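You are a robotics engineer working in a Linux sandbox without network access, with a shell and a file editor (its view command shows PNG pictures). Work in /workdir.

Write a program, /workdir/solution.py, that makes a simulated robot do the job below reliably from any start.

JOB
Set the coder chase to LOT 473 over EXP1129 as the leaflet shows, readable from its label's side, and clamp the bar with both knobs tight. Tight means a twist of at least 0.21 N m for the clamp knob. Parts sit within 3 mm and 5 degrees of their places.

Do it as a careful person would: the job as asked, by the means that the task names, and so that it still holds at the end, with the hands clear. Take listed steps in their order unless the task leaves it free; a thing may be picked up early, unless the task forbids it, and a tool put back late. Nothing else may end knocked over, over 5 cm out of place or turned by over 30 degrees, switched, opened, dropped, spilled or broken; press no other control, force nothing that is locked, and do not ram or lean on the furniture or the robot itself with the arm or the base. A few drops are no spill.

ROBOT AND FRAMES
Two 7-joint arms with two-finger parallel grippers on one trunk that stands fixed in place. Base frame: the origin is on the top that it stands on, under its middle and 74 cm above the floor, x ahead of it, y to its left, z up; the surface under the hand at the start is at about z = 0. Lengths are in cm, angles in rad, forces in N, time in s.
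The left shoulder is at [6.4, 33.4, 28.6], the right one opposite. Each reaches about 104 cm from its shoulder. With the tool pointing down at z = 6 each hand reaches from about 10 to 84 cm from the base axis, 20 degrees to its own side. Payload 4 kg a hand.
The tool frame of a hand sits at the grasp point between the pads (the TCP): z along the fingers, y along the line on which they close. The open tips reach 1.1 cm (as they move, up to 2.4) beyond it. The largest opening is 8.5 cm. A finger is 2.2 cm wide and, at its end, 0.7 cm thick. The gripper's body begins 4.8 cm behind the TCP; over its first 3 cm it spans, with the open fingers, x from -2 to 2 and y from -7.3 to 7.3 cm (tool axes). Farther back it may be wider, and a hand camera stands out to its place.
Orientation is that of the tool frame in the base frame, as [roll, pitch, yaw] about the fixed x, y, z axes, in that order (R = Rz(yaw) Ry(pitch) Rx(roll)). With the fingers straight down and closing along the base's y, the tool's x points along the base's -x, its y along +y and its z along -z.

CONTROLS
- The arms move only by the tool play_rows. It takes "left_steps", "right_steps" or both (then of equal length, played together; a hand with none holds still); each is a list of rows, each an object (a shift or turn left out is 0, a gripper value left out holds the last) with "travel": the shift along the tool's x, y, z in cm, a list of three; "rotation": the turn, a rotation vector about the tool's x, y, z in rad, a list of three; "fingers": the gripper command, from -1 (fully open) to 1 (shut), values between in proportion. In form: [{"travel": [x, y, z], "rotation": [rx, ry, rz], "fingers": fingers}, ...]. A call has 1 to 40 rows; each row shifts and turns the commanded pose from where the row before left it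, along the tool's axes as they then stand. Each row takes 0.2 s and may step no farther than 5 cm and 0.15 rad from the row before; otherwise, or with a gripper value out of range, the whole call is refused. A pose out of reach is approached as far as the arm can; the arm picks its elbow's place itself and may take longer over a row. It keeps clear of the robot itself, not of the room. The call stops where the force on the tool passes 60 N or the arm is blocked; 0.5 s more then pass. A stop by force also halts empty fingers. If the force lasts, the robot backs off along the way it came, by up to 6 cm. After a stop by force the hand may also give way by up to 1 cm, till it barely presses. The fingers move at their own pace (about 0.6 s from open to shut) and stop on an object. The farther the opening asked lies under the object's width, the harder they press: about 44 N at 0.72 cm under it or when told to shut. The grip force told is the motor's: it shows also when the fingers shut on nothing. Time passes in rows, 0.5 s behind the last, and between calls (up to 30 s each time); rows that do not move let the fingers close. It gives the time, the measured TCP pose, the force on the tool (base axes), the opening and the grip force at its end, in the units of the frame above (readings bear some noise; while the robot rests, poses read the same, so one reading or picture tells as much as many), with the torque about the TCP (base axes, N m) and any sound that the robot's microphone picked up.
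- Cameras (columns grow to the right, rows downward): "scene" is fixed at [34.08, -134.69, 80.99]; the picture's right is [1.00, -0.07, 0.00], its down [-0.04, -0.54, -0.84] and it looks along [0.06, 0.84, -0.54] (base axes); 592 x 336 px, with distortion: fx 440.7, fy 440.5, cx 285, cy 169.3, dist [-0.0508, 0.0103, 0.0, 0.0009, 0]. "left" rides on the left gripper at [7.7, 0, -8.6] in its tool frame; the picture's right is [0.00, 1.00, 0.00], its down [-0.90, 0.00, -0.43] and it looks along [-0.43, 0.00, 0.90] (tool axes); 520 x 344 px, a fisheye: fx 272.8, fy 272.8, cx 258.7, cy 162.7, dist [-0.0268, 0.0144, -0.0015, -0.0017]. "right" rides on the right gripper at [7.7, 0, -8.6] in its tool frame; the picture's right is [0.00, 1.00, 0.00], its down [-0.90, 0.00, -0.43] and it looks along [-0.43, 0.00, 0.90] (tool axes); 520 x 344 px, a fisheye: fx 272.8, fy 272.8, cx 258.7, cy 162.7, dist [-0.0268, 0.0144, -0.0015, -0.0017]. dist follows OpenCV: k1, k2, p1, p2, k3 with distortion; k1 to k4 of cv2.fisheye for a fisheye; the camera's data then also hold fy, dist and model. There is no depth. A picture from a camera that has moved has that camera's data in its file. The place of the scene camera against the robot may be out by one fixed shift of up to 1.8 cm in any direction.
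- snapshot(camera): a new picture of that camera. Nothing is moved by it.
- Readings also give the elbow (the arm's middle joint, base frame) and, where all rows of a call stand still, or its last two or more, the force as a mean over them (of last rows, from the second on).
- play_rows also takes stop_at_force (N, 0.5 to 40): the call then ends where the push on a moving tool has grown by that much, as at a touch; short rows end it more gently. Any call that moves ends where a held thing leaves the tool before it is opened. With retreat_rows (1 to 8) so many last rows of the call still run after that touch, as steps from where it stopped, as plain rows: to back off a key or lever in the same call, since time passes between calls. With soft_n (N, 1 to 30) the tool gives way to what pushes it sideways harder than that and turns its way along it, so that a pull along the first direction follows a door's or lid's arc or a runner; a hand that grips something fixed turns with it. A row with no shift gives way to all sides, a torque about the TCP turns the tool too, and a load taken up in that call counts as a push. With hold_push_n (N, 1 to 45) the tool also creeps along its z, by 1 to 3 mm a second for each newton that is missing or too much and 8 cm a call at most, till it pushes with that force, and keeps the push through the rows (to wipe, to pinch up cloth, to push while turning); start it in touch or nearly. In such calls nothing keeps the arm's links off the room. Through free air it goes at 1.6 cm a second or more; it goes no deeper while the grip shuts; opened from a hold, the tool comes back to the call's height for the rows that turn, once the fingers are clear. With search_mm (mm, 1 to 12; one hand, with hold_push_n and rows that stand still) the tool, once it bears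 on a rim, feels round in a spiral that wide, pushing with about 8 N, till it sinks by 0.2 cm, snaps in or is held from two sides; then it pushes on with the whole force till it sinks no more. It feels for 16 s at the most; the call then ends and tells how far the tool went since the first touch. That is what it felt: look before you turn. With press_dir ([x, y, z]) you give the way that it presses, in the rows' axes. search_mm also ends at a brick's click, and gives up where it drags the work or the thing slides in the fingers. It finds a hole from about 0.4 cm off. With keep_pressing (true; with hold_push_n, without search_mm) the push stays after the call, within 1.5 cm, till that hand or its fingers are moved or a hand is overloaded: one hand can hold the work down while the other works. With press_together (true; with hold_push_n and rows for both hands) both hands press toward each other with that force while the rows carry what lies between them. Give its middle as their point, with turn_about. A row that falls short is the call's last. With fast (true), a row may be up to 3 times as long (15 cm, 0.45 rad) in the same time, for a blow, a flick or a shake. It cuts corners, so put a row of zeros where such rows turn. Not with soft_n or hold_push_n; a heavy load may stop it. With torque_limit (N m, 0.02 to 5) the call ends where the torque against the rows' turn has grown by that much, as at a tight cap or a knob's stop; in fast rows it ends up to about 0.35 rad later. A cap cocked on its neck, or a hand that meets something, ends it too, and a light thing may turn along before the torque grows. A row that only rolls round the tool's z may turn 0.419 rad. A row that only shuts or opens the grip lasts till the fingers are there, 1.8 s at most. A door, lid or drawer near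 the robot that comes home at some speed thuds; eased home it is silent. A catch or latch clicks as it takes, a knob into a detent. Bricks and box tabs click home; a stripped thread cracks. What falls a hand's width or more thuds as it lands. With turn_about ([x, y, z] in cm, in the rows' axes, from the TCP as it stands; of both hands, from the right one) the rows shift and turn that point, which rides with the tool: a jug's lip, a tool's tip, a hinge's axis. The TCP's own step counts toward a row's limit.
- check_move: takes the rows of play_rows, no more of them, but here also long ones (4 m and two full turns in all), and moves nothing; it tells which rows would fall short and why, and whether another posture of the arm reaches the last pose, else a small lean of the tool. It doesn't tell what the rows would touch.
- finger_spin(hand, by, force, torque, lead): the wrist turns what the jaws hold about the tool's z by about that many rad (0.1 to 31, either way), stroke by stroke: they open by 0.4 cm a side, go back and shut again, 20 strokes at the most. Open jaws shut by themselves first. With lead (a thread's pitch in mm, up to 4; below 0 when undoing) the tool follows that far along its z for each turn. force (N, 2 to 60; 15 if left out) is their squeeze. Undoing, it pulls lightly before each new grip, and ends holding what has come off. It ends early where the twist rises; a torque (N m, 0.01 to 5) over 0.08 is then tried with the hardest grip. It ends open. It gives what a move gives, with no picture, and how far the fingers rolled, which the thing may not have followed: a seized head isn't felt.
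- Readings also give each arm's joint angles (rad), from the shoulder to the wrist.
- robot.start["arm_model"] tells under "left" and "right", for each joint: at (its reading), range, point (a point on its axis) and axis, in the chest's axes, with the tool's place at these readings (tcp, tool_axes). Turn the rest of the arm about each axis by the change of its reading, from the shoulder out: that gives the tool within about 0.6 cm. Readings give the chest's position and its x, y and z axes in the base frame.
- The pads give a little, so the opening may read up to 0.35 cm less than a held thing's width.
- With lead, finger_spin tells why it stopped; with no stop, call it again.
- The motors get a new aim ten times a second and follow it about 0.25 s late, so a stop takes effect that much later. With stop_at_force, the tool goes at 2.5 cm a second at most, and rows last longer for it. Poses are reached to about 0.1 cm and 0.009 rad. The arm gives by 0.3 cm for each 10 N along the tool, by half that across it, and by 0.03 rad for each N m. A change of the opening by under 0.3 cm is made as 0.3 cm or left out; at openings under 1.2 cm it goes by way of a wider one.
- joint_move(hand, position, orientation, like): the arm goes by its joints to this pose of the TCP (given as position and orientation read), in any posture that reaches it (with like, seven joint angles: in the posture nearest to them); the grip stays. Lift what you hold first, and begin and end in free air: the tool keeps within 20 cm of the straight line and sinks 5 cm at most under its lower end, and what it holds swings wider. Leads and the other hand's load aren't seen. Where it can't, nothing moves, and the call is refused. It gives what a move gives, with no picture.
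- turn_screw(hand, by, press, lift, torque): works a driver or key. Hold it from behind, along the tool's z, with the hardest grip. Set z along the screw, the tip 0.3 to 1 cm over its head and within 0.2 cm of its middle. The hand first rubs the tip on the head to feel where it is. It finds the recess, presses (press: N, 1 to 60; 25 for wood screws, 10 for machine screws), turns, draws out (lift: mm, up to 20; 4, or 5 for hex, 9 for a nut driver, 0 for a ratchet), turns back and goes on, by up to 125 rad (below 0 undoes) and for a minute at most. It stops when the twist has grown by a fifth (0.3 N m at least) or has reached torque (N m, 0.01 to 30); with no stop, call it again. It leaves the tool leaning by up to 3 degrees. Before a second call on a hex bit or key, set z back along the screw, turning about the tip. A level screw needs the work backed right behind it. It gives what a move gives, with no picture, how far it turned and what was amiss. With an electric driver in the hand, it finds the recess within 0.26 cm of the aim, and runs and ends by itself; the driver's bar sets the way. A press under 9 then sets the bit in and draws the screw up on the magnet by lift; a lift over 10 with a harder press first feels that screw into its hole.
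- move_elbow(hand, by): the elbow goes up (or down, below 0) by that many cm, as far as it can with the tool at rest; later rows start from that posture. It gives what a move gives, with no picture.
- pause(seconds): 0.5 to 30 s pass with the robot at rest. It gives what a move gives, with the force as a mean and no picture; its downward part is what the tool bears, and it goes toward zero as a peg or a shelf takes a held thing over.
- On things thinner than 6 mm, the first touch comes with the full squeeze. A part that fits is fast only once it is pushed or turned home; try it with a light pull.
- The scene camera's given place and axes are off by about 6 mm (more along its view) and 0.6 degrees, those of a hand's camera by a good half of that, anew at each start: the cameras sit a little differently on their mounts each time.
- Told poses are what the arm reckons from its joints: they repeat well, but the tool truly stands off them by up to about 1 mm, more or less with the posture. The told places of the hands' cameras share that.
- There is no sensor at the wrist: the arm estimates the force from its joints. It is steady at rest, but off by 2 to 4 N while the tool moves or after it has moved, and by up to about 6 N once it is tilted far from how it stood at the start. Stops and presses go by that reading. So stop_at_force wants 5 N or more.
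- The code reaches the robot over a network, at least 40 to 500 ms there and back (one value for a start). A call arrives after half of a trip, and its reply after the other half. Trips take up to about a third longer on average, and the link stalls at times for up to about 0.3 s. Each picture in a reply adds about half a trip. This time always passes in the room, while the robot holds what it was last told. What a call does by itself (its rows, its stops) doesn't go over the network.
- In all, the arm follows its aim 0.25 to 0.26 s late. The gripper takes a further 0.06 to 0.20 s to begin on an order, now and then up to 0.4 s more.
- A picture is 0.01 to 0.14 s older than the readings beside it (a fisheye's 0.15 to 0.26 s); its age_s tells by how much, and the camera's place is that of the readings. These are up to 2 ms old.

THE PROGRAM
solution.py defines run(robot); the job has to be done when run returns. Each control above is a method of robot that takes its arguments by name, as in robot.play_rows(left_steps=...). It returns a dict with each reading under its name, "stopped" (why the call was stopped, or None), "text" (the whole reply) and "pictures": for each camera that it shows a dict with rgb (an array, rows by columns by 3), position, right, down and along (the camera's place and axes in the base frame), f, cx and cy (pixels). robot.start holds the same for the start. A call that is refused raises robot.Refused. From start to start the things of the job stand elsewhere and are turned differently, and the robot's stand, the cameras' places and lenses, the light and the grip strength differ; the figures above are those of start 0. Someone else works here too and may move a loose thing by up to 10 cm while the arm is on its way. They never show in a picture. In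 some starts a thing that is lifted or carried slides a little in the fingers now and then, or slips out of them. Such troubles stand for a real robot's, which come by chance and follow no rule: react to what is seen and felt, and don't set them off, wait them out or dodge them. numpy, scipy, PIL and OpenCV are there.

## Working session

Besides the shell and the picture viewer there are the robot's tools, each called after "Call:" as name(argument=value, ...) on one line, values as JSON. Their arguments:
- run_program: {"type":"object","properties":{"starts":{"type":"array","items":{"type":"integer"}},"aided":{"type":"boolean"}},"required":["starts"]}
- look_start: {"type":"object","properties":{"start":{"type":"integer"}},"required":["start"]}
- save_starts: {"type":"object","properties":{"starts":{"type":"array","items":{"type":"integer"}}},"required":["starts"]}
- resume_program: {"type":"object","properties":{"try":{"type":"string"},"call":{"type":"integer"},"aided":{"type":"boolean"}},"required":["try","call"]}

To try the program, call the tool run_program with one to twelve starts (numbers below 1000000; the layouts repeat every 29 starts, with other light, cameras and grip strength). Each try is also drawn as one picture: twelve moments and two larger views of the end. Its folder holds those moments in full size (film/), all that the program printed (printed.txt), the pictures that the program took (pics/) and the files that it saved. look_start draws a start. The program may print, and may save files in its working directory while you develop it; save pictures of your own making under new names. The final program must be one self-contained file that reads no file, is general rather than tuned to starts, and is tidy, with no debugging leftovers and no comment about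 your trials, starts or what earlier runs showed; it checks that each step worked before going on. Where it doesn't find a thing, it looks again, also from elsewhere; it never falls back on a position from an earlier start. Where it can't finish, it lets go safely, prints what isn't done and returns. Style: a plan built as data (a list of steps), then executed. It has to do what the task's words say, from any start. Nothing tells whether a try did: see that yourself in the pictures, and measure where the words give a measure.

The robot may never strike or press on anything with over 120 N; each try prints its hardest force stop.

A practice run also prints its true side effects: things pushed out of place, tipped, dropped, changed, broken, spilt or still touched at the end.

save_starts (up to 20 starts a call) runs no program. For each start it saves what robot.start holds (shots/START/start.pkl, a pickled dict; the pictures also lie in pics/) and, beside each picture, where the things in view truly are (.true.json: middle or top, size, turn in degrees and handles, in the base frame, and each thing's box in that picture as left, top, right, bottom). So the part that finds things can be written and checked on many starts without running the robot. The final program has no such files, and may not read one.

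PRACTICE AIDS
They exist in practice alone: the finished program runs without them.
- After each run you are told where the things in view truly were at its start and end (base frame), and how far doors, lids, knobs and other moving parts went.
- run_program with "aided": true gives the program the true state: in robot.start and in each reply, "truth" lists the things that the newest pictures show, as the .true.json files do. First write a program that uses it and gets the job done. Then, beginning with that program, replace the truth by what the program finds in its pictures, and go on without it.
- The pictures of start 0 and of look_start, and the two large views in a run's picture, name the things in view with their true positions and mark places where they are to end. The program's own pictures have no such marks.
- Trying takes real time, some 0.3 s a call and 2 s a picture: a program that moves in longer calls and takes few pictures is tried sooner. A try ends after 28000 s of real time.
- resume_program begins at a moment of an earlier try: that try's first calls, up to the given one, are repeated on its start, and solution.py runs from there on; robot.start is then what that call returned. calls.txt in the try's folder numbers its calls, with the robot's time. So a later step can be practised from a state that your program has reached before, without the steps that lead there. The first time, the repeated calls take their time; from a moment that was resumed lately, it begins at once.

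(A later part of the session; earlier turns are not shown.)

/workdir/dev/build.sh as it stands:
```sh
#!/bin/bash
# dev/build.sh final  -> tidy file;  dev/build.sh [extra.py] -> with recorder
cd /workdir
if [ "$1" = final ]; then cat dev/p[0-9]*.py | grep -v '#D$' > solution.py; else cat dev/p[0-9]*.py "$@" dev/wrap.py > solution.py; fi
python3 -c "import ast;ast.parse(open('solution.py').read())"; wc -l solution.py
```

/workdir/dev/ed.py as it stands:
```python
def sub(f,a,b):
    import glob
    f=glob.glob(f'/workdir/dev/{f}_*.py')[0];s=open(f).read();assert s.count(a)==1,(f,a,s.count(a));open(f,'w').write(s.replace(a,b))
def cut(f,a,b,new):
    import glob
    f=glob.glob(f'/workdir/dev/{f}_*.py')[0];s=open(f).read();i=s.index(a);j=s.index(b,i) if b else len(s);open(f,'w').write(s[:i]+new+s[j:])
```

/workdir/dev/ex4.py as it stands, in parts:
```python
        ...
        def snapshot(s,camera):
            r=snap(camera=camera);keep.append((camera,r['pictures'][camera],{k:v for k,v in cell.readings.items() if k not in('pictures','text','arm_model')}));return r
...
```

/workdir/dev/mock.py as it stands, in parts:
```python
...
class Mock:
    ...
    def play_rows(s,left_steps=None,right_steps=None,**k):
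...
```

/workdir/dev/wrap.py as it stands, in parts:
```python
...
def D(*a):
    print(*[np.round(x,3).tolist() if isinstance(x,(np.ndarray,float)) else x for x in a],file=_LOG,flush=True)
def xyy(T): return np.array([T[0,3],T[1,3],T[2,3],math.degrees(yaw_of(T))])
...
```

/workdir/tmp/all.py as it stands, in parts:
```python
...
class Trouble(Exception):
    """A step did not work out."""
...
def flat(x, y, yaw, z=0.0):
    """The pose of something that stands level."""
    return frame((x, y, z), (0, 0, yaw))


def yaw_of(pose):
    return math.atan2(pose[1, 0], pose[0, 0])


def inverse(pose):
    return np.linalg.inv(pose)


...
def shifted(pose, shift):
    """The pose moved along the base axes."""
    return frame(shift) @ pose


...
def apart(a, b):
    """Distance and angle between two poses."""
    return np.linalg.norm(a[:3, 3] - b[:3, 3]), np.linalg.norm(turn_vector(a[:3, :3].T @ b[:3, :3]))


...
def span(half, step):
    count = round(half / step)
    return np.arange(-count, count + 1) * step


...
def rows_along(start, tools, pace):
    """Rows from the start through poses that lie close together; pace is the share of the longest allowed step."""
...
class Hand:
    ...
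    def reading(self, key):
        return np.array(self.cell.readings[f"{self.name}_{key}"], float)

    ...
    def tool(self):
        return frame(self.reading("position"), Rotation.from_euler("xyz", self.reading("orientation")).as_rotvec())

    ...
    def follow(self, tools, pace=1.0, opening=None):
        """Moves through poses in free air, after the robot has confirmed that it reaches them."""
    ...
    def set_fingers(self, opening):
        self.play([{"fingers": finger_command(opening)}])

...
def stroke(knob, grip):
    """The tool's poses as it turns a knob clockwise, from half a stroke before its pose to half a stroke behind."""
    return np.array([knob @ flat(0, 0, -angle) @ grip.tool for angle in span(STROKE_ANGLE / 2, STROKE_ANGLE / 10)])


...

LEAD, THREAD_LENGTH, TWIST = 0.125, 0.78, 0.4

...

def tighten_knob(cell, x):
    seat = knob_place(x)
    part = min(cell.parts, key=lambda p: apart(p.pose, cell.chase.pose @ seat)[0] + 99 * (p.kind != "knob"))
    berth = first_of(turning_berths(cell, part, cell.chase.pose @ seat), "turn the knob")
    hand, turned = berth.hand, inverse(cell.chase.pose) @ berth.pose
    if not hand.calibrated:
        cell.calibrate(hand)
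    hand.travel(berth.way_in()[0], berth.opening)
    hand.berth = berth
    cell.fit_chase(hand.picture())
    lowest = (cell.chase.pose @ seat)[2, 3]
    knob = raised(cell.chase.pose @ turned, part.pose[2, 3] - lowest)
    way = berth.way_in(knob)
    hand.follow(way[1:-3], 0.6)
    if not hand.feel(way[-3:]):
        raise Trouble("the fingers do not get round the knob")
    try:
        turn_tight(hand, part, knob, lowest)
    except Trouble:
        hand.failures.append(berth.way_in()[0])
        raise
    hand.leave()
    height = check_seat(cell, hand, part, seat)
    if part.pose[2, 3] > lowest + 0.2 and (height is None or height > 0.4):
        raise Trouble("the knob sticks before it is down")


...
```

Call:
resume_program(try="041_start139", call=899, aided=true)

```text
start 139: the program ran to its end; ended at 1962 s after 53 calls; force stops 0; side effects: none; picture: runs/042_start139/film.png
truly, at the start (base frame, cm): coder chase middle [36.0, -24.6, 3.4], turned -43.0 degrees; letter l type block middle [28.9, -52.5, 1.9], turned -141.0 degrees; letter o type block middle [33.6, 7.2, 1.9], turned -101.0 degrees; letter t type block middle [65.9, -45.3, 1.9], turned -164.0 degrees; four type block middle [29.5, -1.5, 1.9], turned 52.0 degrees; seven type block middle [23.3, -31.7, 1.9], turned 137.0 degrees; three type block middle [42.6, -11.4, 1.9], turned 59.0 degrees; letter e type block middle [63.8, -32.2, 1.9], turned 50.0 degrees; letter x type block middle [32.2, -7.0, 1.9], turned -34.0 degrees; letter p type block middle [54.0, -32.1, 1.9], turned -108.0 degrees; one type block middle [20.6, 2.3, 1.9], turned -151.0 degrees; one type block middle [51.5, -17.8, 1.9], turned 106.0 degrees; two type block middle [11.0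, -19.7, 1.9], turned -84.0 degrees; nine type block middle [26.2, -28.3, 1.9], turned -135.0 degrees; clamp bar middle [43.1, -19.1, 0.5], turned -45.0 degrees; clamp knob middle [23.6, -39.0, 1.0], turned 32.0 degrees
truly, at the end (base frame, cm): coder chase middle [36.0, -24.6, 3.4], turned -44.0 degrees; letter l type block middle [33.0, -18.0, 2.3], turned -44.0 degrees; letter o type block middle [34.5, -19.6, 2.3], turned -44.0 degrees; letter t type block middle [36.2, -21.1, 2.3], turned -43.0 degrees; four type block middle [39.4, -24.2, 2.3], turned -43.0 degrees; seven type block middle [41.1, -25.8, 2.3], turned -44.0 degrees; three type block middle [42.7, -27.3, 2.3], turned -43.0 degrees; letter e type block middle [29.4, -21.8, 2.3], turned -44.0 degrees; letter x type block middle [31.0, -23.4, 2.3], turned -43.0 degrees; letter p type block middle [32.6, -24.9, 2.3], turned -44.0 degrees; one type block middle [34.2, -26.4, 2.3], turned -44.0 degrees; one type block middle [35.8, -28.0, 2.3], turned -44.0 degrees; two type block middle [37.4, -29.5, 2.3], turned -44.0 degrees; nine type block middle [39.1, -31.1, 2.3], turned -43.0 degrees; clamp bar middle [36.0, -24.5, 4.7], turned -44.0 degrees; clamp knob middle [28.6, -17.5, 6.1], turned 22.0 degrees
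843] [0.27 0.63 0.03] 3.08 20.8
+3 [-3.14   0.    -0.876] [ 0.42  0.44 -0.03] 3.08 20.9
+4 [-3.14   0.    -0.904] [0.42 0.53 0.05] 3.08 20.5
+5 [-3.14e+00  2.00e-03 -9.39e-01] [0.31 0.45 0.  ] 3.08 21.3
+6 [-3.138e+00  2.000e-03 -9.630e-01] [0.16 0.54 0.02] 3.08 20.2
+7 [-3.138e+00  2.000e-03 -9.990e-01] [0.28 0.36 0.02] 3.08 20.7
+8 [-3.138e+00  2.000e-03 -1.028e+00] [0.08 0.57 0.05] 3.08 20.6
+9 [-3.138e+00  2.000e-03 -1.058e+00] [0.15 0.34 0.  ] 3.08 20.6
+10 [-3.138  0.004 -1.089] [-0.04  0.37 -0.09] 3.05 20.7
+11 [-3.138e+00  3.000e-03 -1.117e+00] [ 0.25  0.15 -0.23] 3.05 21.1
+12 [-3.138e+00  3.000e-03 -1.150e+00] [ 0.    0.35 -0.2 ] 3.0 20.2
+13 [-3.138 -0.005 -1.18 ] [-0.07  0.45 -0.2 ] 3.0 21.0
[([28.6, -17.5, 6.1], 21.0)]
open [-3.138 -0.005 -1.18 ] [-0.04  0.34 -0.07] 4.2 0.1
open [-3.14  -0.005 -0.759] [0.16 0.42 0.04] 4.2 0.1
shut [ 3.14e+00 -2.00e-03 -7.56e-01] [0.12 0.22 0.21] 3.05 20.9
-0 [ 3.138e+00 -2.000e-03 -7.350e-01] [0.14 0.24 0.06] 3.05 21.2
-1 [ 3.138e+00 -2.000e-03 -7.020e-01] [0.13 0.22 0.11] 3.05 20.4
-2 [ 3.138e+00 -2.000e-03 -6.720e-01] [0.27 0.26 0.  ] 3.0 20.6
-3 [ 3.138e+00 -2.000e-03 -6.370e-01] [0.14 0.13 0.01] 2.97 21.0
-4 [ 3.138e+00 -3.000e-03 -6.110e-01] [-0.1   0.32 -0.07] 2.97 20.8
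[([28.6, -17.5, 6.1], 21.0)]
-5 [ 3.138e+00 -3.000e-03 -5.860e-01] [-0.08  0.46 -0.16] 2.97 20.6
-6 [ 3.14   0.    -0.555] [ 0.19  0.58 -0.24] 2.97 20.8
-7 [ 3.14e+00 -2.00e-03 -5.21e-01] [ 0.34  0.32 -0.22] 2.97 20.9
-8 [ 3.14   0.    -0.494] [ 0.29  0.35 -0.28] 3.0 20.3
-9 [ 3.14   0.    -0.461] [ 0.24  0.36 -0.25] 3.0 21.0
[([28.6, -17.5, 6.1], 22.0)]
-10 [ 3.14   0.    -0.434] [ 0.56  0.2  -0.37] 2.97 20.5
-11 [ 3.142  0.    -0.405] [ 0.42  0.37 -0.32] 2.97 21.0
-12 [ 3.142e+00  2.000e-03 -3.740e-01] [ 0.27  0.27 -0.09] 2.97 21.2
-13 [-3.14e+00  2.00e-03 -3.42e-01] [ 0.1   0.09 -0.03] 2.97 20.1
-14 [-3.14e+00  2.00e-03 -3.12e-01] [ 0.05  0.09 -0.02] 2.97 20.9
[([28.6, -17.5, 6.1], 22.0)]
-15 [-3.14e+00  2.00e-03 -2.79e-01] [ 0.1   0.12 -0.22] 2.97 21.6
-16 [-3.14e+00  2.00e-03 -2.55e-01] [ 0.1  -0.01 -0.16] 2.97 21.0
-17 [-3.14e+00  2.00e-03 -2.20e-01] [ 0.05  0.23 -0.13] 2.97 20.9
-18 [-3.14e+00  2.00e-03 -1.96e-01] [ 0.01  0.2  -0.12] 2.97 20.7
-19 [-3.14e+00  2.00e-03 -1.62e-01] [ 0.1   0.28 -0.11] 2.97 21.0
[([28.6, -17.5, 6.1], 22.0)]
-20 [-3.14e+00  2.00e-03 -1.33e-01] [ 0.18  0.19 -0.11] 2.97 21.0
-21 [-3.14e+00  2.00e-03 -1.03e-01] [ 0.13  0.15 -0.16] 2.97 20.3
open [-3.14e+00  2.00e-03 -1.03e-01] [ 0.11  0.15 -0.12] 4.28 0.1
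```

```bash
cd /workdir; grep -l finger_spin runs/*/solution.py | head; cat > solution.py <<'E'
import numpy as np
def run(robot):
    H='right'
    def play(rows,**k): return robot.play_rows(**{H+'_steps':rows},**k)
    def knob():
        r=robot.snapshot(camera=H)
        t=r.get('truth')
        t=t['things'] if isinstance(t,dict) and 'things' in t else t
        if isinstance(t,dict): t=[x for v in t.values() for x in (v if isinstance(v,list) else [])]
        return [x for x in t if 'knob' in str(x.get('name'))]
    print(knob())
    for tq in (0.21,0.3,0.45):
        r=robot.finger_spin(hand=H,by=1.0,force=60,torque=tq,lead=1.25)
        print(tq,r['stopped'],{k:v for k,v in r.items() if not k.startswith(('left','chest','text','pict','truth','right_j','right_e'))})
        print([k['yaw'] for k in knob()])
    print(r['text'][:900])
E
```

```text
runs/013_start20/solution.py
```

Call:
resume_program(try="041_start139", call=899, aided=true)

```text
start 139: the program ran to its end; ended at 1908 s after 7 calls; force stops 0; side effects: none; picture: runs/043_start139/film.png
truly, at the start (base frame, cm): coder chase middle [36.0, -24.6, 3.4], turned -43.0 degrees; letter l type block middle [28.9, -52.5, 1.9], turned -141.0 degrees; letter o type block middle [33.6, 7.2, 1.9], turned -101.0 degrees; letter t type block middle [65.9, -45.3, 1.9], turned -164.0 degrees; four type block middle [29.5, -1.5, 1.9], turned 52.0 degrees; seven type block middle [23.3, -31.7, 1.9], turned 137.0 degrees; three type block middle [42.6, -11.4, 1.9], turned 59.0 degrees; letter e type block middle [63.8, -32.2, 1.9], turned 50.0 degrees; letter x type block middle [32.2, -7.0, 1.9], turned -34.0 degrees; letter p type block middle [54.0, -32.1, 1.9], turned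 -108.0 degrees; one type block middle [20.6, 2.3, 1.9], turned -151.0 degrees; one type block middle [51.5, -17.8, 1.9], turned 106.0 degrees; two type block middle [11.0, -19.7, 1.9], turned -84.0 degrees; nine type block middle [26.2, -28.3, 1.9], turned -135.0 degrees; clamp bar middle [43.1, -19.1, 0.5], turned -45.0 degrees; clamp knob middle [23.6, -39.0, 1.0], turned 32.0 degrees
truly, at the end (base frame, cm): coder chase middle [36.0, -24.6, 3.4], turned -44.0 degrees; letter l type block middle [33.0, -18.0, 2.3], turned -44.0 degrees; letter o type block middle [34.5, -19.6, 2.3], turned -44.0 degrees; letter t type block middle [36.2, -21.1, 2.3], turned -43.0 degrees; four type block middle [39.4, -24.2, 2.3], turned -43.0 degrees; seven type block middle [41.1, -25.8, 2.3], turned -44.0 degrees; three type block middle [42.7, -27.3, 2.3], turned -44.0 degrees; letter e type block middle [29.4, -21.8, 2.3], turned -44.0 degrees; letter x type block middle [31.0, -23.4, 2.3], turned -43.0 degrees; letter p type block middle [32.6, -24.9, 2.3], turned -44.0 degrees; one type block middle [34.2, -26.4, 2.3], turned -44.0 degrees; one type block middle [35.8, -28.0, 2.3], turned -44.0 degrees; two type block middle [37.4, -29.5, 2.3], turned -44.0 degrees; nine type block middle [39.1, -31.1, 2.3], turned -43.0 degrees; clamp bar middle [36.0, -24.5, 4.7], turned -44.0 degrees; clamp knob middle [28.6, -17.5, 6.1], turned 21.0 degrees
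[{'name': 'clamp knob', 'centre': [28.6, -17.5, 6.1], 'size': [3.1, 3.0, 1.9], 'yaw': 21.0, 'tilt': 0, 'foot_top_z': [5.2, 7.1]}]
0.21 the twist at the wrist rose to the torque asked for {'stopped': 'the twist at the wrist rose to the torque asked for', 'time': 1880.5, 'right_position': [43.37, -31.56, 8.14], 'right_orientation': [3.142, 0.005, -0.796], 'right_contact_force': [2.4, -0.4, 1.2], 'right_mean force': [2.35, -0.37, 1.27], 'right_moment': [0.16, 0.25, -0.05], 'right_gripper_width': 4.59, 'right_gripper_force': 0.1, 'fingers rolled': 0.035, 'strokes': 2}
[21.0]
0.3 the twist at the wrist rose to the torque asked for {'stopped': 'the twist at the wrist rose to the torque asked for', 'time': 1898.5, 'right_position': [43.43, -31.49, 8.16], 'right_orientation': [3.138, 0.0, -1.908], 'right_contact_force': [2.2, 0.0, 1.1], 'right_mean force': [2.09, 0.08, 1.22], 'right_moment': [0.05, 0.23, -0.15], 'right_gripper_width': 4.59, 'right_gripper_force': 0.1, 'fingers rolled': 0.803, 'strokes': 2}
[21.0]
0.45 None {'stopped': None, 'time': 1907.3, 'right_position': [43.53, -31.58, 8.17], 'right_orientation': [-3.14, -0.007, -2.908], 'right_contact_force': [0.2, -2.2, 2.0], 'right_mean force': [0.36, -2.16, 2.03], 'right_moment': [0.3, 0.01, -0.05], 'right_gripper_width': 4.48, 'right_gripper_force': 0.1, 'fingers rolled': 0.995, 'strokes': 1}
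[21.0]
time: 1907.3
left_position: [42.01, 13.31, 38.64]
left_orientation: [-3.138, -0.002, -0.497]
left_contact_force: [0.9, -2.4, 1.0]
left_mean force: [0.99, -2.41, 1.03]
left_moment: [0.49, 0.13, -0.11]
left_gripper_width: 4.23
left_gripper_force: 0.0
left_joint angles: [0.48, 0.229, -0.024, 1.34, 0.009, 1.569, -0.009]
left_elbow: [14.69, 29.11, 69.59]
right_position: [43.53, -31.58, 8.17]
right_orientation: [-3.14, -0.007, -2.908]
right_contact_force: [0.2, -2.2, 2.0]
right_mean force: [0.36, -2.16, 2.03]
right_moment: [0.3, 0.01, -0.05]
right_gripper_width: 4.48
right_gripper_force: 0.1
right_joint angles: [0.565, 0.595, 0.745, 2.07, -0.611, 0.714, -2.33]
right_elbow: [26.59, -20.78, 63.2]
chest position: [0.01, -0.01, 28.58]
chest axes: [[1.0, 0.0, 0.0], [0.0, 1.0, 0.0], [0.0, 0.0, 1.0]]
fingers rolled: 0.995
strokes: 1
```

```bash
cd /workdir; head -8 runs/042_start139/printed.txt | cut -c1-150; for s in 132 133 134 135 136 137 138 139 140 141; do for k in 17 18; do echo -n "$s/$k: "; sed -n "/===== $k/,/===== $((k+1))/p" runs/041_start$s/log.txt | grep -E '^stroke' | awk '{printf "%s%s ", ($2>0?"*":""), $4}' | awk '{n=NF; s=0;q=0;for(i=3;i<=25;i++){s+=$i;q+=$i*$i}; printf "n=%d free %.2f+-%.2f | ", n, s/23, sqrt(q/23-(s/23)^2); for(i=(n>38?n-11:n-6);i<=n;i++)printf "%s ", $i; print ""}'; done; done
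```

```text
[([28.6, -17.5, 6.1], 21.0)]
open [-3.142e+00  3.000e-03 -7.610e-01] [ 0.02  0.38 -0.15] 4.2 0.1
shut [-3.14   0.004 -0.759] [ 0.02  0.2  -0.04] 3.05 20.9
+0 [ 3.141 -0.004 -0.783] [-0.1   0.48  0.07] 3.08 20.6
+1 [-3.141  0.    -0.817] [0.18 0.4  0.05] 3.08 20.8
+2 [-3.14   0.    -0.843] [0.27 0.63 0.03] 3.08 20.8
+3 [-3.14   0.    -0.876] [ 0.42  0.44 -0.03] 3.08 20.9
+4 [-3.14   0.    -0.904] [0.42 0.53 0.05] 3.08 20.5
132/17: n=33 free 0.17+-0.12 | 0.09 0.14 0.13 0.32 *-0.42 *-0.22 *-0.28 
132/18: n=33 free -0.04+-0.06 | -0.11 -0.05 -0.09 0.0 *-0.33 *-0.25 *-0.05 
133/17: n=33 free 0.02+-0.06 | -0.02 0.02 -0.03 0.1 *-0.18 *-0.25 *-0.41 
133/18: n=33 free 0.01+-0.06 | -0.01 -0.08 0.02 0.02 *-0.31 *-0.43 *-0.22 
134/17: n=37 free -0.03+-0.11 | 0.42 *0.13 *-0.18 0.57 *0.17 *-0.13 *0.14 
134/18: n=33 free 0.04+-0.07 | 0.04 0.06 0.11 -0.12 *-0.34 *-0.42 *-0.29 
135/17: n=33 free 0.17+-0.08 | 0.2 0.18 0.16 0.28 *-0.03 *-0.22 *-0.27 
135/18: n=33 free 0.13+-0.07 | 0.15 0.28 0.04 0.27 *-0.05 *-0.05 *-0.01 
136/17: n=36 free 0.17+-0.09 | 0.12 *-0.36 *0.09 0.43 *0.13 *-0.1 *-0.07 
136/18: n=33 free 0.17+-0.08 | 0.08 0.2 0.25 0.15 *0.14 *0.08 *-0.26 
137/17: n=33 free 0.03+-0.05 | 0.09 0.05 -0.01 0.02 *-0.16 *-0.09 *-0.22 
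137/18: n=37 free 0.02+-0.07 | *-0.28 *-0.13 0.37 0.24 *0.04 *-0.15 *-0.06 
138/17: n=40 free 0.04+-0.09 | 0.01 0.1 *-0.33 0.41 *0.06 0.34 0.41 0.3 0.24 *0.05 *0.02 *-0.09 
138/18: n=37 free 0.01+-0.06 | *-0.27 *-0.4 0.16 0.18 *-0.17 *-0.07 *-0.04 
139/17: n=46 free -0.04+-0.06 | *-0.06 *-0.11 -0.12 -0.06 -0.05 *-0.07 *-0.03 -0.04 0.03 *-0.11 *-0.13 *-0.06 
139/18: n=37 free -0.03+-0.07 | *-0.23 *0.0 0.21 0.06 *-0.01 *-0.09 *-0.21 
140/17: n=33 free -0.07+-0.09 | -0.21 -0.05 -0.13 -0.04 *-0.6 *-0.29 *-0.45 
140/18: n=33 free -0.11+-0.07 | -0.18 -0.12 -0.21 -0.24 *-0.16 *-0.35 *-0.35 
141/17: n=33 free 0.06+-0.06 | 0.11 0.1 0.07 0.09 *-0.21 *-0.1 *0.09 
141/18: n=33 free 0.04+-0.06 | 0.1 0.05 -0.01 0.18 *-0.02 *0.05 *-0.03 
```

```bash
cd /workdir; cat > dev/x.py <<'E'
ONLY=[0,14,15,16,17,18]
def true_yaw(hand):
    t=hand.robot.snapshot(camera=hand.name).get('truth')
    t=t['things'] if isinstance(t,dict) and 'things' in t else t
    if isinstance(t,dict): t=[x for v in t.values() for x in (v if isinstance(v,list) else [])]
    return [x['yaw'] for x in t if 'knob' in str(x.get('name')) and np.linalg.norm(np.array(x['centre'][:2])-hand.tool[:2,3])<4]
def turn_tight(hand, part, knob, lowest):
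    grip, stops, way = hand.berth.grip, 0, stroke(knob, hand.berth.grip)
    def back():
        at = int(np.argmin([apart(hand.tool, tool)[1] for tool in way]))
        hand.follow(way[max(at - 1, 0)::-1])
        if apart(hand.tool, way[0])[0] > 0.1:
            hand.follow(way[:1])
    def mz(): return round(float(hand.reading('moment')[2]),2)
    total=0
    for n in range(51):
        back();hand.set_fingers(0);m0=mz()
        begun = hand.tool @ inverse(grip.tool)
        stopped = hand.play(rows_along(way[0], list(way[1:]), 0.5 if stops else 1), torque_limit=TWIST)["stopped"]
        stops = stops + 1 if stopped and "torque" in stopped else 0
        total+=bool(stops)
        ended = hand.tool @ inverse(grip.tool);m=mz();F=hand.reading('gripper_force')
        sunk = (STROKE_ANGLE / 2 - yaw_of(inverse(knob) @ ended)) / (2 * math.pi) * LEAD
        knob = shifted(knob, (*((begun + ended) / 2 - knob)[:2, 3], max(-sunk, lowest - knob[2, 3])))
        part.pose, way = shifted(part.pose, (0, 0, (knob - part.pose)[2, 3])), stroke(knob, grip)
        hand.set_fingers(hand.berth.opening)
        if total or n>28: D('X stop' if stops else 'X free', 'm0',m0,'m',m,'open',mz(),'F',F,'turned',round(math.degrees(yaw_of(inverse(ended)@begun))),'true',true_yaw(hand))
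        if stops == 3 or total==5: break
    for n in range(2):
        back();hand.set_fingers(0);m0=mz()
        hand.play(rows_along(way[0], list(way[1:6]), 0.5));m=mz()
        hand.set_fingers(hand.berth.opening)
        D('X plain','m0',m0,'m',m,'open',mz(),'true',true_yaw(hand))
    hand.follow(way[6:]);hand.set_fingers(0);out=[]
    fine=np.array([knob @ flat(0, 0, -angle) @ grip.tool for angle in span(STROKE_ANGLE / 2, STROKE_ANGLE / 30)])[::-1]
    for i,(a,b) in enumerate(zip(fine,fine[1:21])):
        hand.play(rows_along(a,[b],1));out.append((mz(),hand.opening,*(true_yaw(hand) if i%2 else [])))
    D('X undo',out)
    hand.set_fingers(hand.berth.opening)
E
dev/build.sh dev/x.py
```

```text
2350 solution.py
```

Call:
run_program(starts=[130,135,141], aided=true)

```text
start 130: the program ran to its end; ended at 1293 s after 759 calls; force stops 0; side effects: none; picture: runs/044_start130/film.png
truly, at the start (base frame, cm): coder chase middle [28.5, -32.7, 3.4], turned -105.0 degrees; letter l type block middle [40.7, -45.1, 1.9], turned 126.0 degrees; letter o type block middle [27.7, -5.2, 1.9], turned 59.0 degrees; letter t type block middle [67.0, -55.7, 1.9], turned -79.0 degrees; four type block middle [1.8, -16.7, 1.9], turned -91.0 degrees; seven type block middle [49.5, -15.5, 1.9], turned -30.0 degrees; three type block middle [33.4, -1.6, 1.9], turned 89.0 degrees; letter e type block middle [65.0, -27.6, 1.9], turned 88.0 degrees; letter x type block middle [10.3, -17.0, 1.9], turned 5.0 degrees; letter p type block middle [52.5, -60.7, 1.9], turned -84.0 degrees; one type block middle [31.7, 3.8, 1.9], turned 148.0 degrees; one type block middle [54.9, -30.9, 1.9], turned -93.0 degrees; two type block middle [25.2, 9.5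, 1.9], turned 126.0 degrees; nine type block middle [32.3, -52.7, 1.9], turned -74.0 degrees; clamp bar middle [43.0, -19.1, 0.5], turned 135.0 degrees; clamp knob middle [40.3, -6.3, 1.0], turned 173.0 degrees
truly, at the end (base frame, cm): coder chase middle [28.5, -32.7, 3.4], turned -105.0 degrees; letter l type block middle [40.7, -45.1, 1.9], turned 126.0 degrees; letter o type block middle [27.7, -5.2, 1.9], turned 59.0 degrees; letter t type block middle [67.0, -55.7, 1.9], turned -79.0 degrees; four type block middle [1.8, -16.7, 1.9], turned -91.0 degrees; seven type block middle [49.5, -15.5, 1.9], turned -30.0 degrees; three type block middle [33.4, -1.6, 1.9], turned 89.0 degrees; letter e type block middle [65.0, -27.6, 1.9], turned 88.0 degrees; letter x type block middle [10.3, -17.0, 1.9], turned 5.0 degrees; letter p type block middle [52.5, -60.7, 1.9], turned -84.0 degrees; one type block middle [31.7, 3.8, 1.9], turned 148.0 degrees; one type block middle [54.9, -30.9, 1.9], turned -93.0 degrees; two type block middle [25.2, 9.5, 1.9], turned 126.0 degrees; nine type block middle [32.3, -52.7, 1.9], turned -74.0 degrees; clamp bar middle [28.4, -32.7, 4.7], turned -105.0 degrees; clamp knob middle [25.8, -42.5, 6.1], turned 67.0 degrees
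The chase is set and clamped.

start 135: the program ran to its end; ended at 1007 s after 633 calls; force stops 0; side effects: none; picture: runs/044_start135/film.png
truly, at the start (base frame, cm): coder chase middle [37.1, -23.4, 3.4], turned -48.0 degrees; letter l type block middle [36.0, -35.0, 1.9], turned 55.0 degrees; letter o type block middle [6.0, -12.4, 1.9], turned -119.0 degrees; letter t type block middle [67.8, -38.1, 1.9], turned -35.0 degrees; four type block middle [28.6, 0.2, 1.9], turned 149.0 degrees; seven type block middle [49.7, -59.5, 1.9], turned -109.0 degrees; three type block middle [10.3, 3.0, 1.9], turned 111.0 degrees; letter e type block middle [37.3, -58.0, 1.9], turned -90.0 degrees; letter x type block middle [43.6, -9.2, 1.9], turned -150.0 degrees; letter p type block middle [60.0, -38.0, 1.9], turned -80.0 degrees; one type block middle [18.4, -30.7, 1.9], turned -134.0 degrees; one type block middle [68.7, -27.4, 1.9], turned -164.0 degrees; two type block middle [9.5, -18.7, 1.9], turned 154.0 degrees; nine type block middle [55.4, -34.7, 1.9], turned 57.0 degrees; clamp bar middle [42.6, -16.0, 0.5], turned 134.0 degrees; clamp knob middle [56.7, -29.4, 1.0], turned -54.0 degrees
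truly, at the end (base frame, cm): coder chase middle [37.1, -23.4, 3.4], turned -48.0 degrees; letter l type block middle [36.0, -35.0, 1.9], turned 55.0 degrees; letter o type block middle [6.0, -12.4, 1.9], turned -119.0 degrees; letter t type block middle [67.8, -38.1, 1.9], turned -35.0 degrees; four type block middle [28.6, 0.2, 1.9], turned 149.0 degrees; seven type block middle [49.7, -59.5, 1.9], turned -109.0 degrees; three type block middle [10.3, 3.0, 1.9], turned 111.0 degrees; letter e type block middle [37.3, -58.0, 1.9], turned -90.0 degrees; letter x type block middle [43.6, -9.2, 1.9], turned -150.0 degrees; letter p type block middle [60.0, -38.0, 1.9], turned -80.0 degrees; one type block middle [18.4, -30.7, 1.9], turned -134.0 degrees; one type block middle [68.7, -27.4, 1.9], turned -164.0 degrees; two type block middle [9.5, -18.7, 1.9], turned 154.0 degrees; nine type block middle [55.4, -34.7, 1.9], turned 57.0 degrees; clamp bar middle [37.1, -23.4, 4.7], turned 132.0 degrees; clamp knob middle [44.0, -30.9, 6.2], turned -38.0 degrees
The chase is set and clamped.

start 141: the program ran to its end; ended at 1092 s after 610 calls; force stops 0; side effects: none; picture: runs/044_start141/film.png
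truly, at the start (base frame, cm): coder chase middle [32.9, -26.1, 3.4], turned -45.0 degrees; letter l type block middle [67.3, -40.9, 1.9], turned -32.0 degrees; letter o type block middle [27.4, 9.4, 1.9], turned -57.0 degrees; letter t type block middle [58.0, -59.2, 1.9], turned -111.0 degrees; four type block middle [20.8, -28.7, 1.9], turned 163.0 degrees; seven type block middle [65.5, -31.6, 1.9], turned 43.0 degrees; three type block middle [34.5, -42.4, 1.9], turned 175.0 degrees; letter e type block middle [49.9, -15.6, 1.9], turned 43.0 degrees; letter x type block middle [33.0, -9.0, 1.9], turned -145.0 degrees; letter p type block middle [58.2, -26.5, 1.9], turned -51.0 degrees; one type block middle [27.8, 3.5, 1.9], turned -129.0 degrees; one type block middle [33.1, -51.2, 1.9], turned -172.0 degrees; two type block middle [3.4, -17.8, 1.9], turned -95.0 degrees; nine type block middle [68.4, -56.0, 1.9], turned 5.0 degrees; clamp bar middle [43.6, -19.6, 0.5], turned -45.0 degrees; clamp knob middle [28.2, -3.4, 1.0], turned 175.0 degrees
truly, at the end (base frame, cm): coder chase middle [33.0, -26.1, 3.4], turned -45.0 degrees; letter l type block middle [67.3, -40.9, 1.9], turned -32.0 degrees; letter o type block middle [27.4, 9.4, 1.9], turned -57.0 degrees; four type block middle [20.8, -28.7, 1.9], turned 163.0 degrees; seven type block middle [65.5, -31.6, 1.9], turned 43.0 degrees; three type block middle [34.5, -42.4, 1.9], turned 175.0 degrees; letter e type block middle [49.9, -15.6, 1.9], turned 43.0 degrees; letter x type block middle [33.0, -9.0, 1.9], turned -145.0 degrees; letter p type block middle [58.2, -26.5, 1.9], turned -51.0 degrees; one type block middle [27.8, 3.5, 1.9], turned -129.0 degrees; one type block middle [33.1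, -51.2, 1.9], turned -172.0 degrees; two type block middle [3.4, -17.8, 1.9], turned -95.0 degrees; nine type block middle [68.4, -56.0, 1.9], turned 5.0 degrees; clamp bar middle [33.0, -26.1, 4.7], turned -45.0 degrees; clamp knob middle [25.7, -18.9, 6.1], turned 146.0 degrees; clamp knob middle [40.2, -33.2, 6.2], turned -106.0 degrees
The chase is set and clamped.
```

```bash
cd /workdir; for s in 130 135 141; do echo "== $s"; grep -E '^X|===== 1[78]' runs/044_start$s/log.txt | sed 's/np.float64//g' | cut -c1-420; done
```

```text
== 130
===== 17 tighten the left knob 348.9 call 142
X free m0 0.08 m 0.09 open -0.01 F 19.8 turned 72 true []
X stop m0 -0.06 m -0.28 open 0.09 F 19.6 turned 16 true []
X stop m0 -0.12 m -0.07 open -0.07 F 19.8 turned 19 true []
X free m0 -0.14 m 0.03 open 0.02 F 19.2 turned 71 true []
X free m0 -0.05 m 0.19 open -0.02 F 20.3 turned 72 true []
X stop m0 0.07 m -0.16 open -0.11 F 19.7 turned 21 true []
X stop m0 -0.02 m 0.02 open 0.02 F 19.9 turned 23 true []
X free m0 0.02 m 0.15 open -0.07 F 19.3 turned 72 true []
X stop m0 -0.09 m -0.08 open 0.02 F 20.2 turned 23 true []
X plain m0 -0.14 m 0.2 open 0.03 true []
X plain m0 0.03 m 0.11 open -0.01 true []
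X undo [(-0.27, 3.08), (-0.19, 3.08), (-0.15, 3.08), (-0.07, 3.04), (-0.08, 3.04), (-0.04, 3.0), (-0.27, 2.96), (-0.29, 2.96), (-0.22, 2.96), (-0.29, 2.96), (-0.28, 2.96), (-0.31, 2.96), (-0.18, 2.96), (-0.27, 2.96), (-0.19, 2.96), (-0.23, 2.96), (-0.12, 2.96), (-0.17, 2.96), (-0.05, 2.96), (-0.08, 2.96)]
===== 18 tighten the right knob 752.4 call 403
X free m0 -0.06 m 0.03 open -0.01 F 20.0 turned 72 true [99.0]
X stop m0 -0.01 m -0.15 open 0.07 F 19.8 turned 27 true [72.0]
X free m0 0.28 m 0.26 open -0.11 F 19.5 turned 71 true [71.0]
X free m0 0.11 m 0.17 open -0.03 F 20.3 turned 71 true [71.0]
X free m0 0.17 m 0.23 open -0.06 F 19.3 turned 72 true [70.0]
X free m0 0.21 m 0.3 open -0.06 F 19.1 turned 72 true [70.0]
X free m0 -0.01 m 0.24 open -0.05 F 19.6 turned 72 true [70.0]
X free m0 -0.15 m 0.17 open -0.17 F 19.7 turned 72 true [69.0]
X free m0 -0.06 m 0.31 open -0.06 F 19.5 turned 72 true [69.0]
X free m0 0.03 m 0.26 open -0.03 F 19.4 turned 72 true [69.0]
X free m0 -0.05 m 0.3 open -0.05 F 19.5 turned 72 true [68.0]
X free m0 0.37 m 0.34 open 0.01 F 19.8 turned 72 true [68.0]
X free m0 0.23 m 0.29 open -0.04 F 19.4 turned 72 true [68.0]
X free m0 0.12 m 0.14 open -0.11 F 19.9 turned 72 true [67.0]
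X free m0 0.22 m 0.34 open -0.12 F 19.5 turned 71 true [67.0]
X free m0 0.3 m 0.29 open -0.08 F 20.0 turned 72 true [67.0]
X free m0 0.1 m 0.26 open -0.05 F 19.5 turned 72 true [66.0]
X free m0 0.04 m 0.29 open -0.09 F 19.5 turned 72 true [66.0]
X free m0 -0.03 m 0.26 open -0.06 F 20.2 turned 71 true [66.0]
X free m0 -0.05 m 0.28 open -0.07 F 20.1 turned 72 true [65.0]
X stop m0 0.06 m -0.04 open -0.04 F 19.9 turned 71 true [65.0]
X stop m0 0.14 m -0.1 open -0.07 F 20.7 turned 2 true [65.0]
X plain m0 0.02 m 0.29 open -0.12 true [65.0]
X plain m0 0.41 m 0.32 open 0.01 true [65.0]
X undo [(-0.11, 2.96), (-0.4, 2.96, 65.0), (-0.4, 3.0), (-0.32, 3.04, 65.0), (-0.3, 3.04), (-0.28, 3.08, 66.0), (-0.37, 3.08), (-0.28, 3.08, 66.0), (-0.19, 3.08), (-0.22, 3.08, 66.0), (-0.09, 3.08), (-0.06, 3.08, 66.0), (-0.13, 3.04), (-0.2, 3.04, 66.0), (-0.02, 3.0), (-0.15, 2.96, 66.0), (-0.17, 2.96), (-0.34, 3.0, 67.0), (-0.24, 3.0), (-0.08, 3.04, 67.0)]
== 135
===== 17 tighten the left knob 332.0 call 147
X free m0 0.18 m 0.15 open 0.09 F 43.8 turned 72 true []
X stop m0 0.02 m -0.22 open 0.06 F 44.3 turned 15 true []
X stop m0 -0.13 m -0.19 open 0.08 F 43.6 turned 3 true []
X stop m0 0.06 m -0.12 open 0.15 F 43.3 turned 3 true []
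X plain m0 -0.02 m 0.52 open 0.08 true []
X plain m0 0.14 m 0.48 open 0.11 true []
X undo [(-0.28, 3.08), (-0.24, 3.08), (-0.15, 3.08), (-0.14, 3.08), (-0.05, 3.04), (0.12, 2.99), (0.04, 2.99), (-0.14, 2.97), (-0.27, 2.97), (-0.42, 2.97), (-0.38, 2.99), (-0.33, 2.99), (-0.2, 2.99), (-0.27, 2.99), (-0.29, 2.99), (-0.19, 2.99), (-0.1, 2.99), (0.08, 2.99), (-0.13, 2.99), (0.06, 2.99)]
===== 18 tighten the right knob 658.2 call 374
X stop m0 -0.04 m 0.07 open 0.08 F 44.3 turned 16 true [82.0]
X free m0 0.1 m 0.19 open 0.15 F 44.1 turned 72 true [10.0]
X free m0 0.11 m 0.17 open 0.15 F 43.8 turned 72 true [-62.0]
X free m0 0.19 m 0.11 open 0.1 F 43.4 turned 72 true [-134.0]
X free m0 0.09 m 0.21 open 0.22 F 44.3 turned 72 true [154.0]
X free m0 0.15 m 0.1 open 0.07 F 43.6 turned 72 true [82.0]
X free m0 0.15 m 0.04 open 0.02 F 43.9 turned 72 true [10.0]
X free m0 0.1 m 0.21 open 0.23 F 43.6 turned 72 true [-61.0]
X free m0 0.32 m 0.17 open 0.16 F 44.1 turned 72 true [-133.0]
X free m0 0.08 m 0.2 open 0.16 F 43.6 turned 72 true [155.0]
X free m0 0.2 m 0.24 open 0.26 F 43.6 turned 72 true [83.0]
X free m0 0.11 m 0.18 open 0.17 F 43.8 turned 72 true [11.0]
X free m0 0.1 m 0.19 open 0.21 F 43.7 turned 72 true [-61.0]
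X free m0 0.2 m 0.04 open 0.06 F 43.4 turned 72 true [-133.0]
X free m0 0.01 m 0.07 open 0.09 F 43.7 turned 72 true [155.0]
X free m0 0.26 m 0.19 open 0.18 F 43.8 turned 72 true [83.0]
X free m0 0.15 m 0.18 open 0.19 F 43.4 turned 72 true [12.0]
X free m0 0.07 m 0.04 open -0.02 F 43.7 turned 72 true [-60.0]
X free m0 0.1 m 0.14 open 0.13 F 43.8 turned 72 true [-132.0]
X free m0 0.03 m 0.2 open 0.2 F 43.9 turned 72 true [156.0]
X free m0 0.13 m 0.17 open 0.14 F 43.9 turned 72 true [84.0]
X free m0 0.11 m 0.15 open 0.18 F 43.9 turned 72 true [13.0]
X free m0 0.03 m 0.1 open 0.11 F 43.3 turned 72 true [-59.0]
X free m0 0.16 m 0.26 open 0.25 F 43.5 turned 72 true [-131.0]
X free m0 0.21 m 0.24 open 0.11 F 43.7 turned 72 true [157.0]
X free m0 0.09 m 0.19 open 0.21 F 44.1 turned 72 true [85.0]
X free m0 0.17 m 0.22 open 0.21 F 44.0 turned 72 true [13.0]
X free m0 0.11 m 0.4 open 0.24 F 44.5 turned 72 true [-58.0]
X stop m0 -0.05 m -0.13 open 0.04 F 44.0 turned 14 true [-62.0]
X stop m0 -0.24 m -0.06 open 0.19 F 43.8 turned 13 true [-62.0]
X stop m0 -0.02 m 0.07 open 0.16 F 43.3 turned 16 true [-64.0]
X plain m0 0.32 m 0.85 open 0.07 true [-80.0]
X plain m0 0.42 m 0.54 open 0.06 true [-81.0]
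X undo [(-0.2, 2.97), (-0.38, 2.97, -81.0), (-0.41, 2.97), (-0.36, 2.97, -77.0), (-0.33, 2.99), (-0.05, 2.99, -73.0), (0.01, 2.99), (0.09, 2.99, -67.0), (-0.08, 2.99), (0.15, 2.99, -63.0), (-0.08, 2.99), (-0.05, 2.99, -57.0), (-0.12, 2.99), (0.02, 2.99, -52.0), (0.14, 2.99), (0.12, 2.99, -48.0), (0.13, 2.99), (0.11, 2.97, -43.0), (0.15, 2.97), (0.14, 2.97, -38.0)]
== 141
===== 17 tighten the left knob 351.0 call 146
X free m0 -0.04 m 0.15 open 0.06 F 25.2 turned 72 true [159.0]
X stop m0 0.02 m -0.21 open 0.08 F 24.6 turned 30 true [140.0]
X stop m0 0.14 m -0.08 open -0.03 F 24.7 turned 2 true [136.0]
X stop m0 0.1 m -0.46 open -0.04 F 24.4 turned 5 true [131.0]
X plain m0 0.04 m 0.17 open 0.03 true [128.0]
X plain m0 -0.13 m 0.26 open 0.1 true [128.0]
X undo [(-0.33, 3.04), (-0.44, 3.07, 128.0), (-0.4, 3.07), (-0.34, 3.07, 129.0), (-0.21, 3.07), (-0.24, 3.07, 129.0), (-0.22, 3.07), (-0.15, 3.07, 129.0), (-0.24, 3.07), (-0.12, 3.04, 130.0), (0.03, 2.99), (-0.14, 2.96, 130.0), (-0.26, 2.96), (-0.34, 2.96, 131.0), (-0.43, 2.96), (-0.3, 2.96, 136.0), (-0.27, 2.96), (-0.13, 2.96, 140.0), (-0.06, 2.96), (-0.14, 2.96, 145.0)]
===== 18 tighten the right knob 718.6 call 375
X free m0 0.02 m 0.16 open 0.06 F 24.9 turned 72 true []
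X stop m0 0.05 m -0.3 open -0.02 F 25.1 turned 21 true []
X stop m0 -0.07 m -0.26 open 0.05 F 25.5 turned 27 true []
X stop m0 0.04 m -0.18 open 0.09 F 24.9 turned 3 true []
X plain m0 0.19 m 0.51 open 0.07 true []
X plain m0 0.28 m 0.5 open 0.11 true []
X undo [(0.0, 3.04), (-0.01, 2.99), (-0.22, 2.96), (-0.36, 2.96), (-0.44, 2.96), (-0.35, 2.96), (-0.4, 2.96), (-0.17, 2.96), (-0.2, 2.96), (0.08, 2.96), (-0.01, 2.96), (-0.21, 2.96), (0.02, 2.96), (0.01, 2.96), (-0.03, 2.96), (-0.04, 2.96), (0.03, 2.96), (0.06, 2.96), (0.1, 2.96), (0.05, 2.96)]
```

```bash
cd /workdir; cat > tmp/e.py <<'E'
exec(open('/workdir/dev/ed.py').read())
sub('p9','LEAD, THREAD_LENGTH, TWIST = 0.125, 0.78, 0.4','LEAD, THREAD_LENGTH = 0.125, 0.78\nTIGHT_ENOUGH, HAND_TIGHT = 0.28, 0.45  # in N m; the job asks for 0.21')
cut('p9','def turn_tight(','def tighten_knob','''def twist_by_steps(hand, way, idle):
    """Turns the gripped knob on in small steps, at most until it is hand tight; tells whether it is tight enough.

    The twist is read at rest, since after a stop by torque the hand swings back and takes the knob with it.
    """
    twists = []
    for tool, onward in zip(way, way[1:]):
        if hand.play(rows_along(tool, [onward], 1))["stopped"]:
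            raise Trouble("the hand meets something at the knob")
        twists.append(hand.reading("moment")[2] - idle)
        if len(twists) > 1 and twists[-1] > HAND_TIGHT:
            break
    D('twists', np.array(twists), idle, hand.reading("gripper_force"))  #D
    return sorted(twists)[-2] > TIGHT_ENOUGH


def turn_tight(hand, part, knob, lowest):
    """Runs the knob down between the fingers, stroke by stroke, and twists it tight once it resists or is due to.

    After each stroke the hand takes for the stud's axis the place to which the knob has drawn it.
    """
    grip, way = hand.berth.grip, stroke(knob, hand.berth.grip)
    idle, resists, tight = [], False, False
    for _ in range(round(2 * math.pi / STROKE_ANGLE * (THREAD_LENGTH / LEAD + 2))):
        at = int(np.argmin([apart(hand.tool, tool)[1] for tool in way]))
        hand.follow(way[max(at - 1, 0)::-1])
        if apart(hand.tool, way[0])[0] > 0.1:
            hand.follow(way[:1])
        idle.append(hand.reading("moment")[2])
        hand.set_fingers(0)
        if hand.opening < grip.width - 0.7:
            raise Trouble("the knob is not between the fingers")
        begun = hand.tool @ inverse(grip.tool)
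        if resists or knob[2, 3] < lowest + 0.01:
            tight, resists = twist_by_steps(hand, way, np.median(idle[-9:])), False
        else:
            resists = bool(hand.play(rows_along(way[0], list(way[1:]), 1), torque_limit=0.4)["stopped"])
        ended = hand.tool @ inverse(grip.tool)
        sunk = (STROKE_ANGLE / 2 - yaw_of(inverse(knob) @ ended)) / (2 * math.pi) * LEAD
        D('stroke', int(resists), hand.opening, hand.reading("moment")[2], idle[-1], hand.reading("contact_force"), (begun - knob)[:3, 3], (ended - knob)[:3, 3], xyy(ended)[3])  #D
        knob = shifted(knob, (*((begun + ended) / 2 - knob)[:2, 3], max(-sunk, lowest - knob[2, 3])))
        part.pose, way = shifted(part.pose, (0, 0, (knob - part.pose)[2, 3])), stroke(knob, grip)
        hand.set_fingers(hand.berth.opening)
        if tight and len(idle) > 2:
            return hand.follow([knob @ grip.tool])
    raise Trouble("the knob does not get tight")


''')
E
python3 tmp/e.py; grep -n TWIST dev/p*.py; grep -h '^gripped' runs/0[34]*/log.txt | awk '$2>2{print int($3/4)*4}' | sort -n | uniq -c
cat > dev/x.py <<'E'
ONLY=[0,14,15,16,17,18]
def true_yaw(hand):
    t=hand.robot.snapshot(camera=hand.name).get('truth')
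    t=t['things'] if isinstance(t,dict) and 'things' in t else t
    if isinstance(t,dict): t=[x for v in t.values() for x in (v if isinstance(v,list) else [])]
    return [x['yaw'] for x in t if 'knob' in str(x.get('name')) and np.linalg.norm(np.array(x['centre'][:2])-hand.tool[:2,3])<4]
_tt=turn_tight
def turn_tight(hand, part, knob, lowest):
    _tt(hand,part,knob,lowest)
    grip=hand.berth.grip;knob=hand.tool@inverse(grip.tool)
    def mz(): return round(float(hand.reading('moment')[2]),2)
    D('X final',true_yaw(hand))
    way=stroke(knob,grip)
    hand.follow(way[6:]);hand.set_fingers(0);out=[]
    fine=np.array([knob @ flat(0, 0, -angle) @ grip.tool for angle in span(STROKE_ANGLE / 2, STROKE_ANGLE / 24)])[::-1]
    for i,(a,b) in enumerate(zip(fine,fine[1:])):
        hand.play(rows_along(a,[b],1));out.append((mz(),hand.opening,*(true_yaw(hand) if i%3==2 else [])))
    D('X undo',out)
    hand.set_fingers(hand.berth.opening);hand.follow([knob@grip.tool])
E
dev/build.sh dev/x.py
```

```text
     45 16
    152 20
    245 24
    137 28
     49 32
    160 36
    156 40
     30 44
2351 solution.py
```

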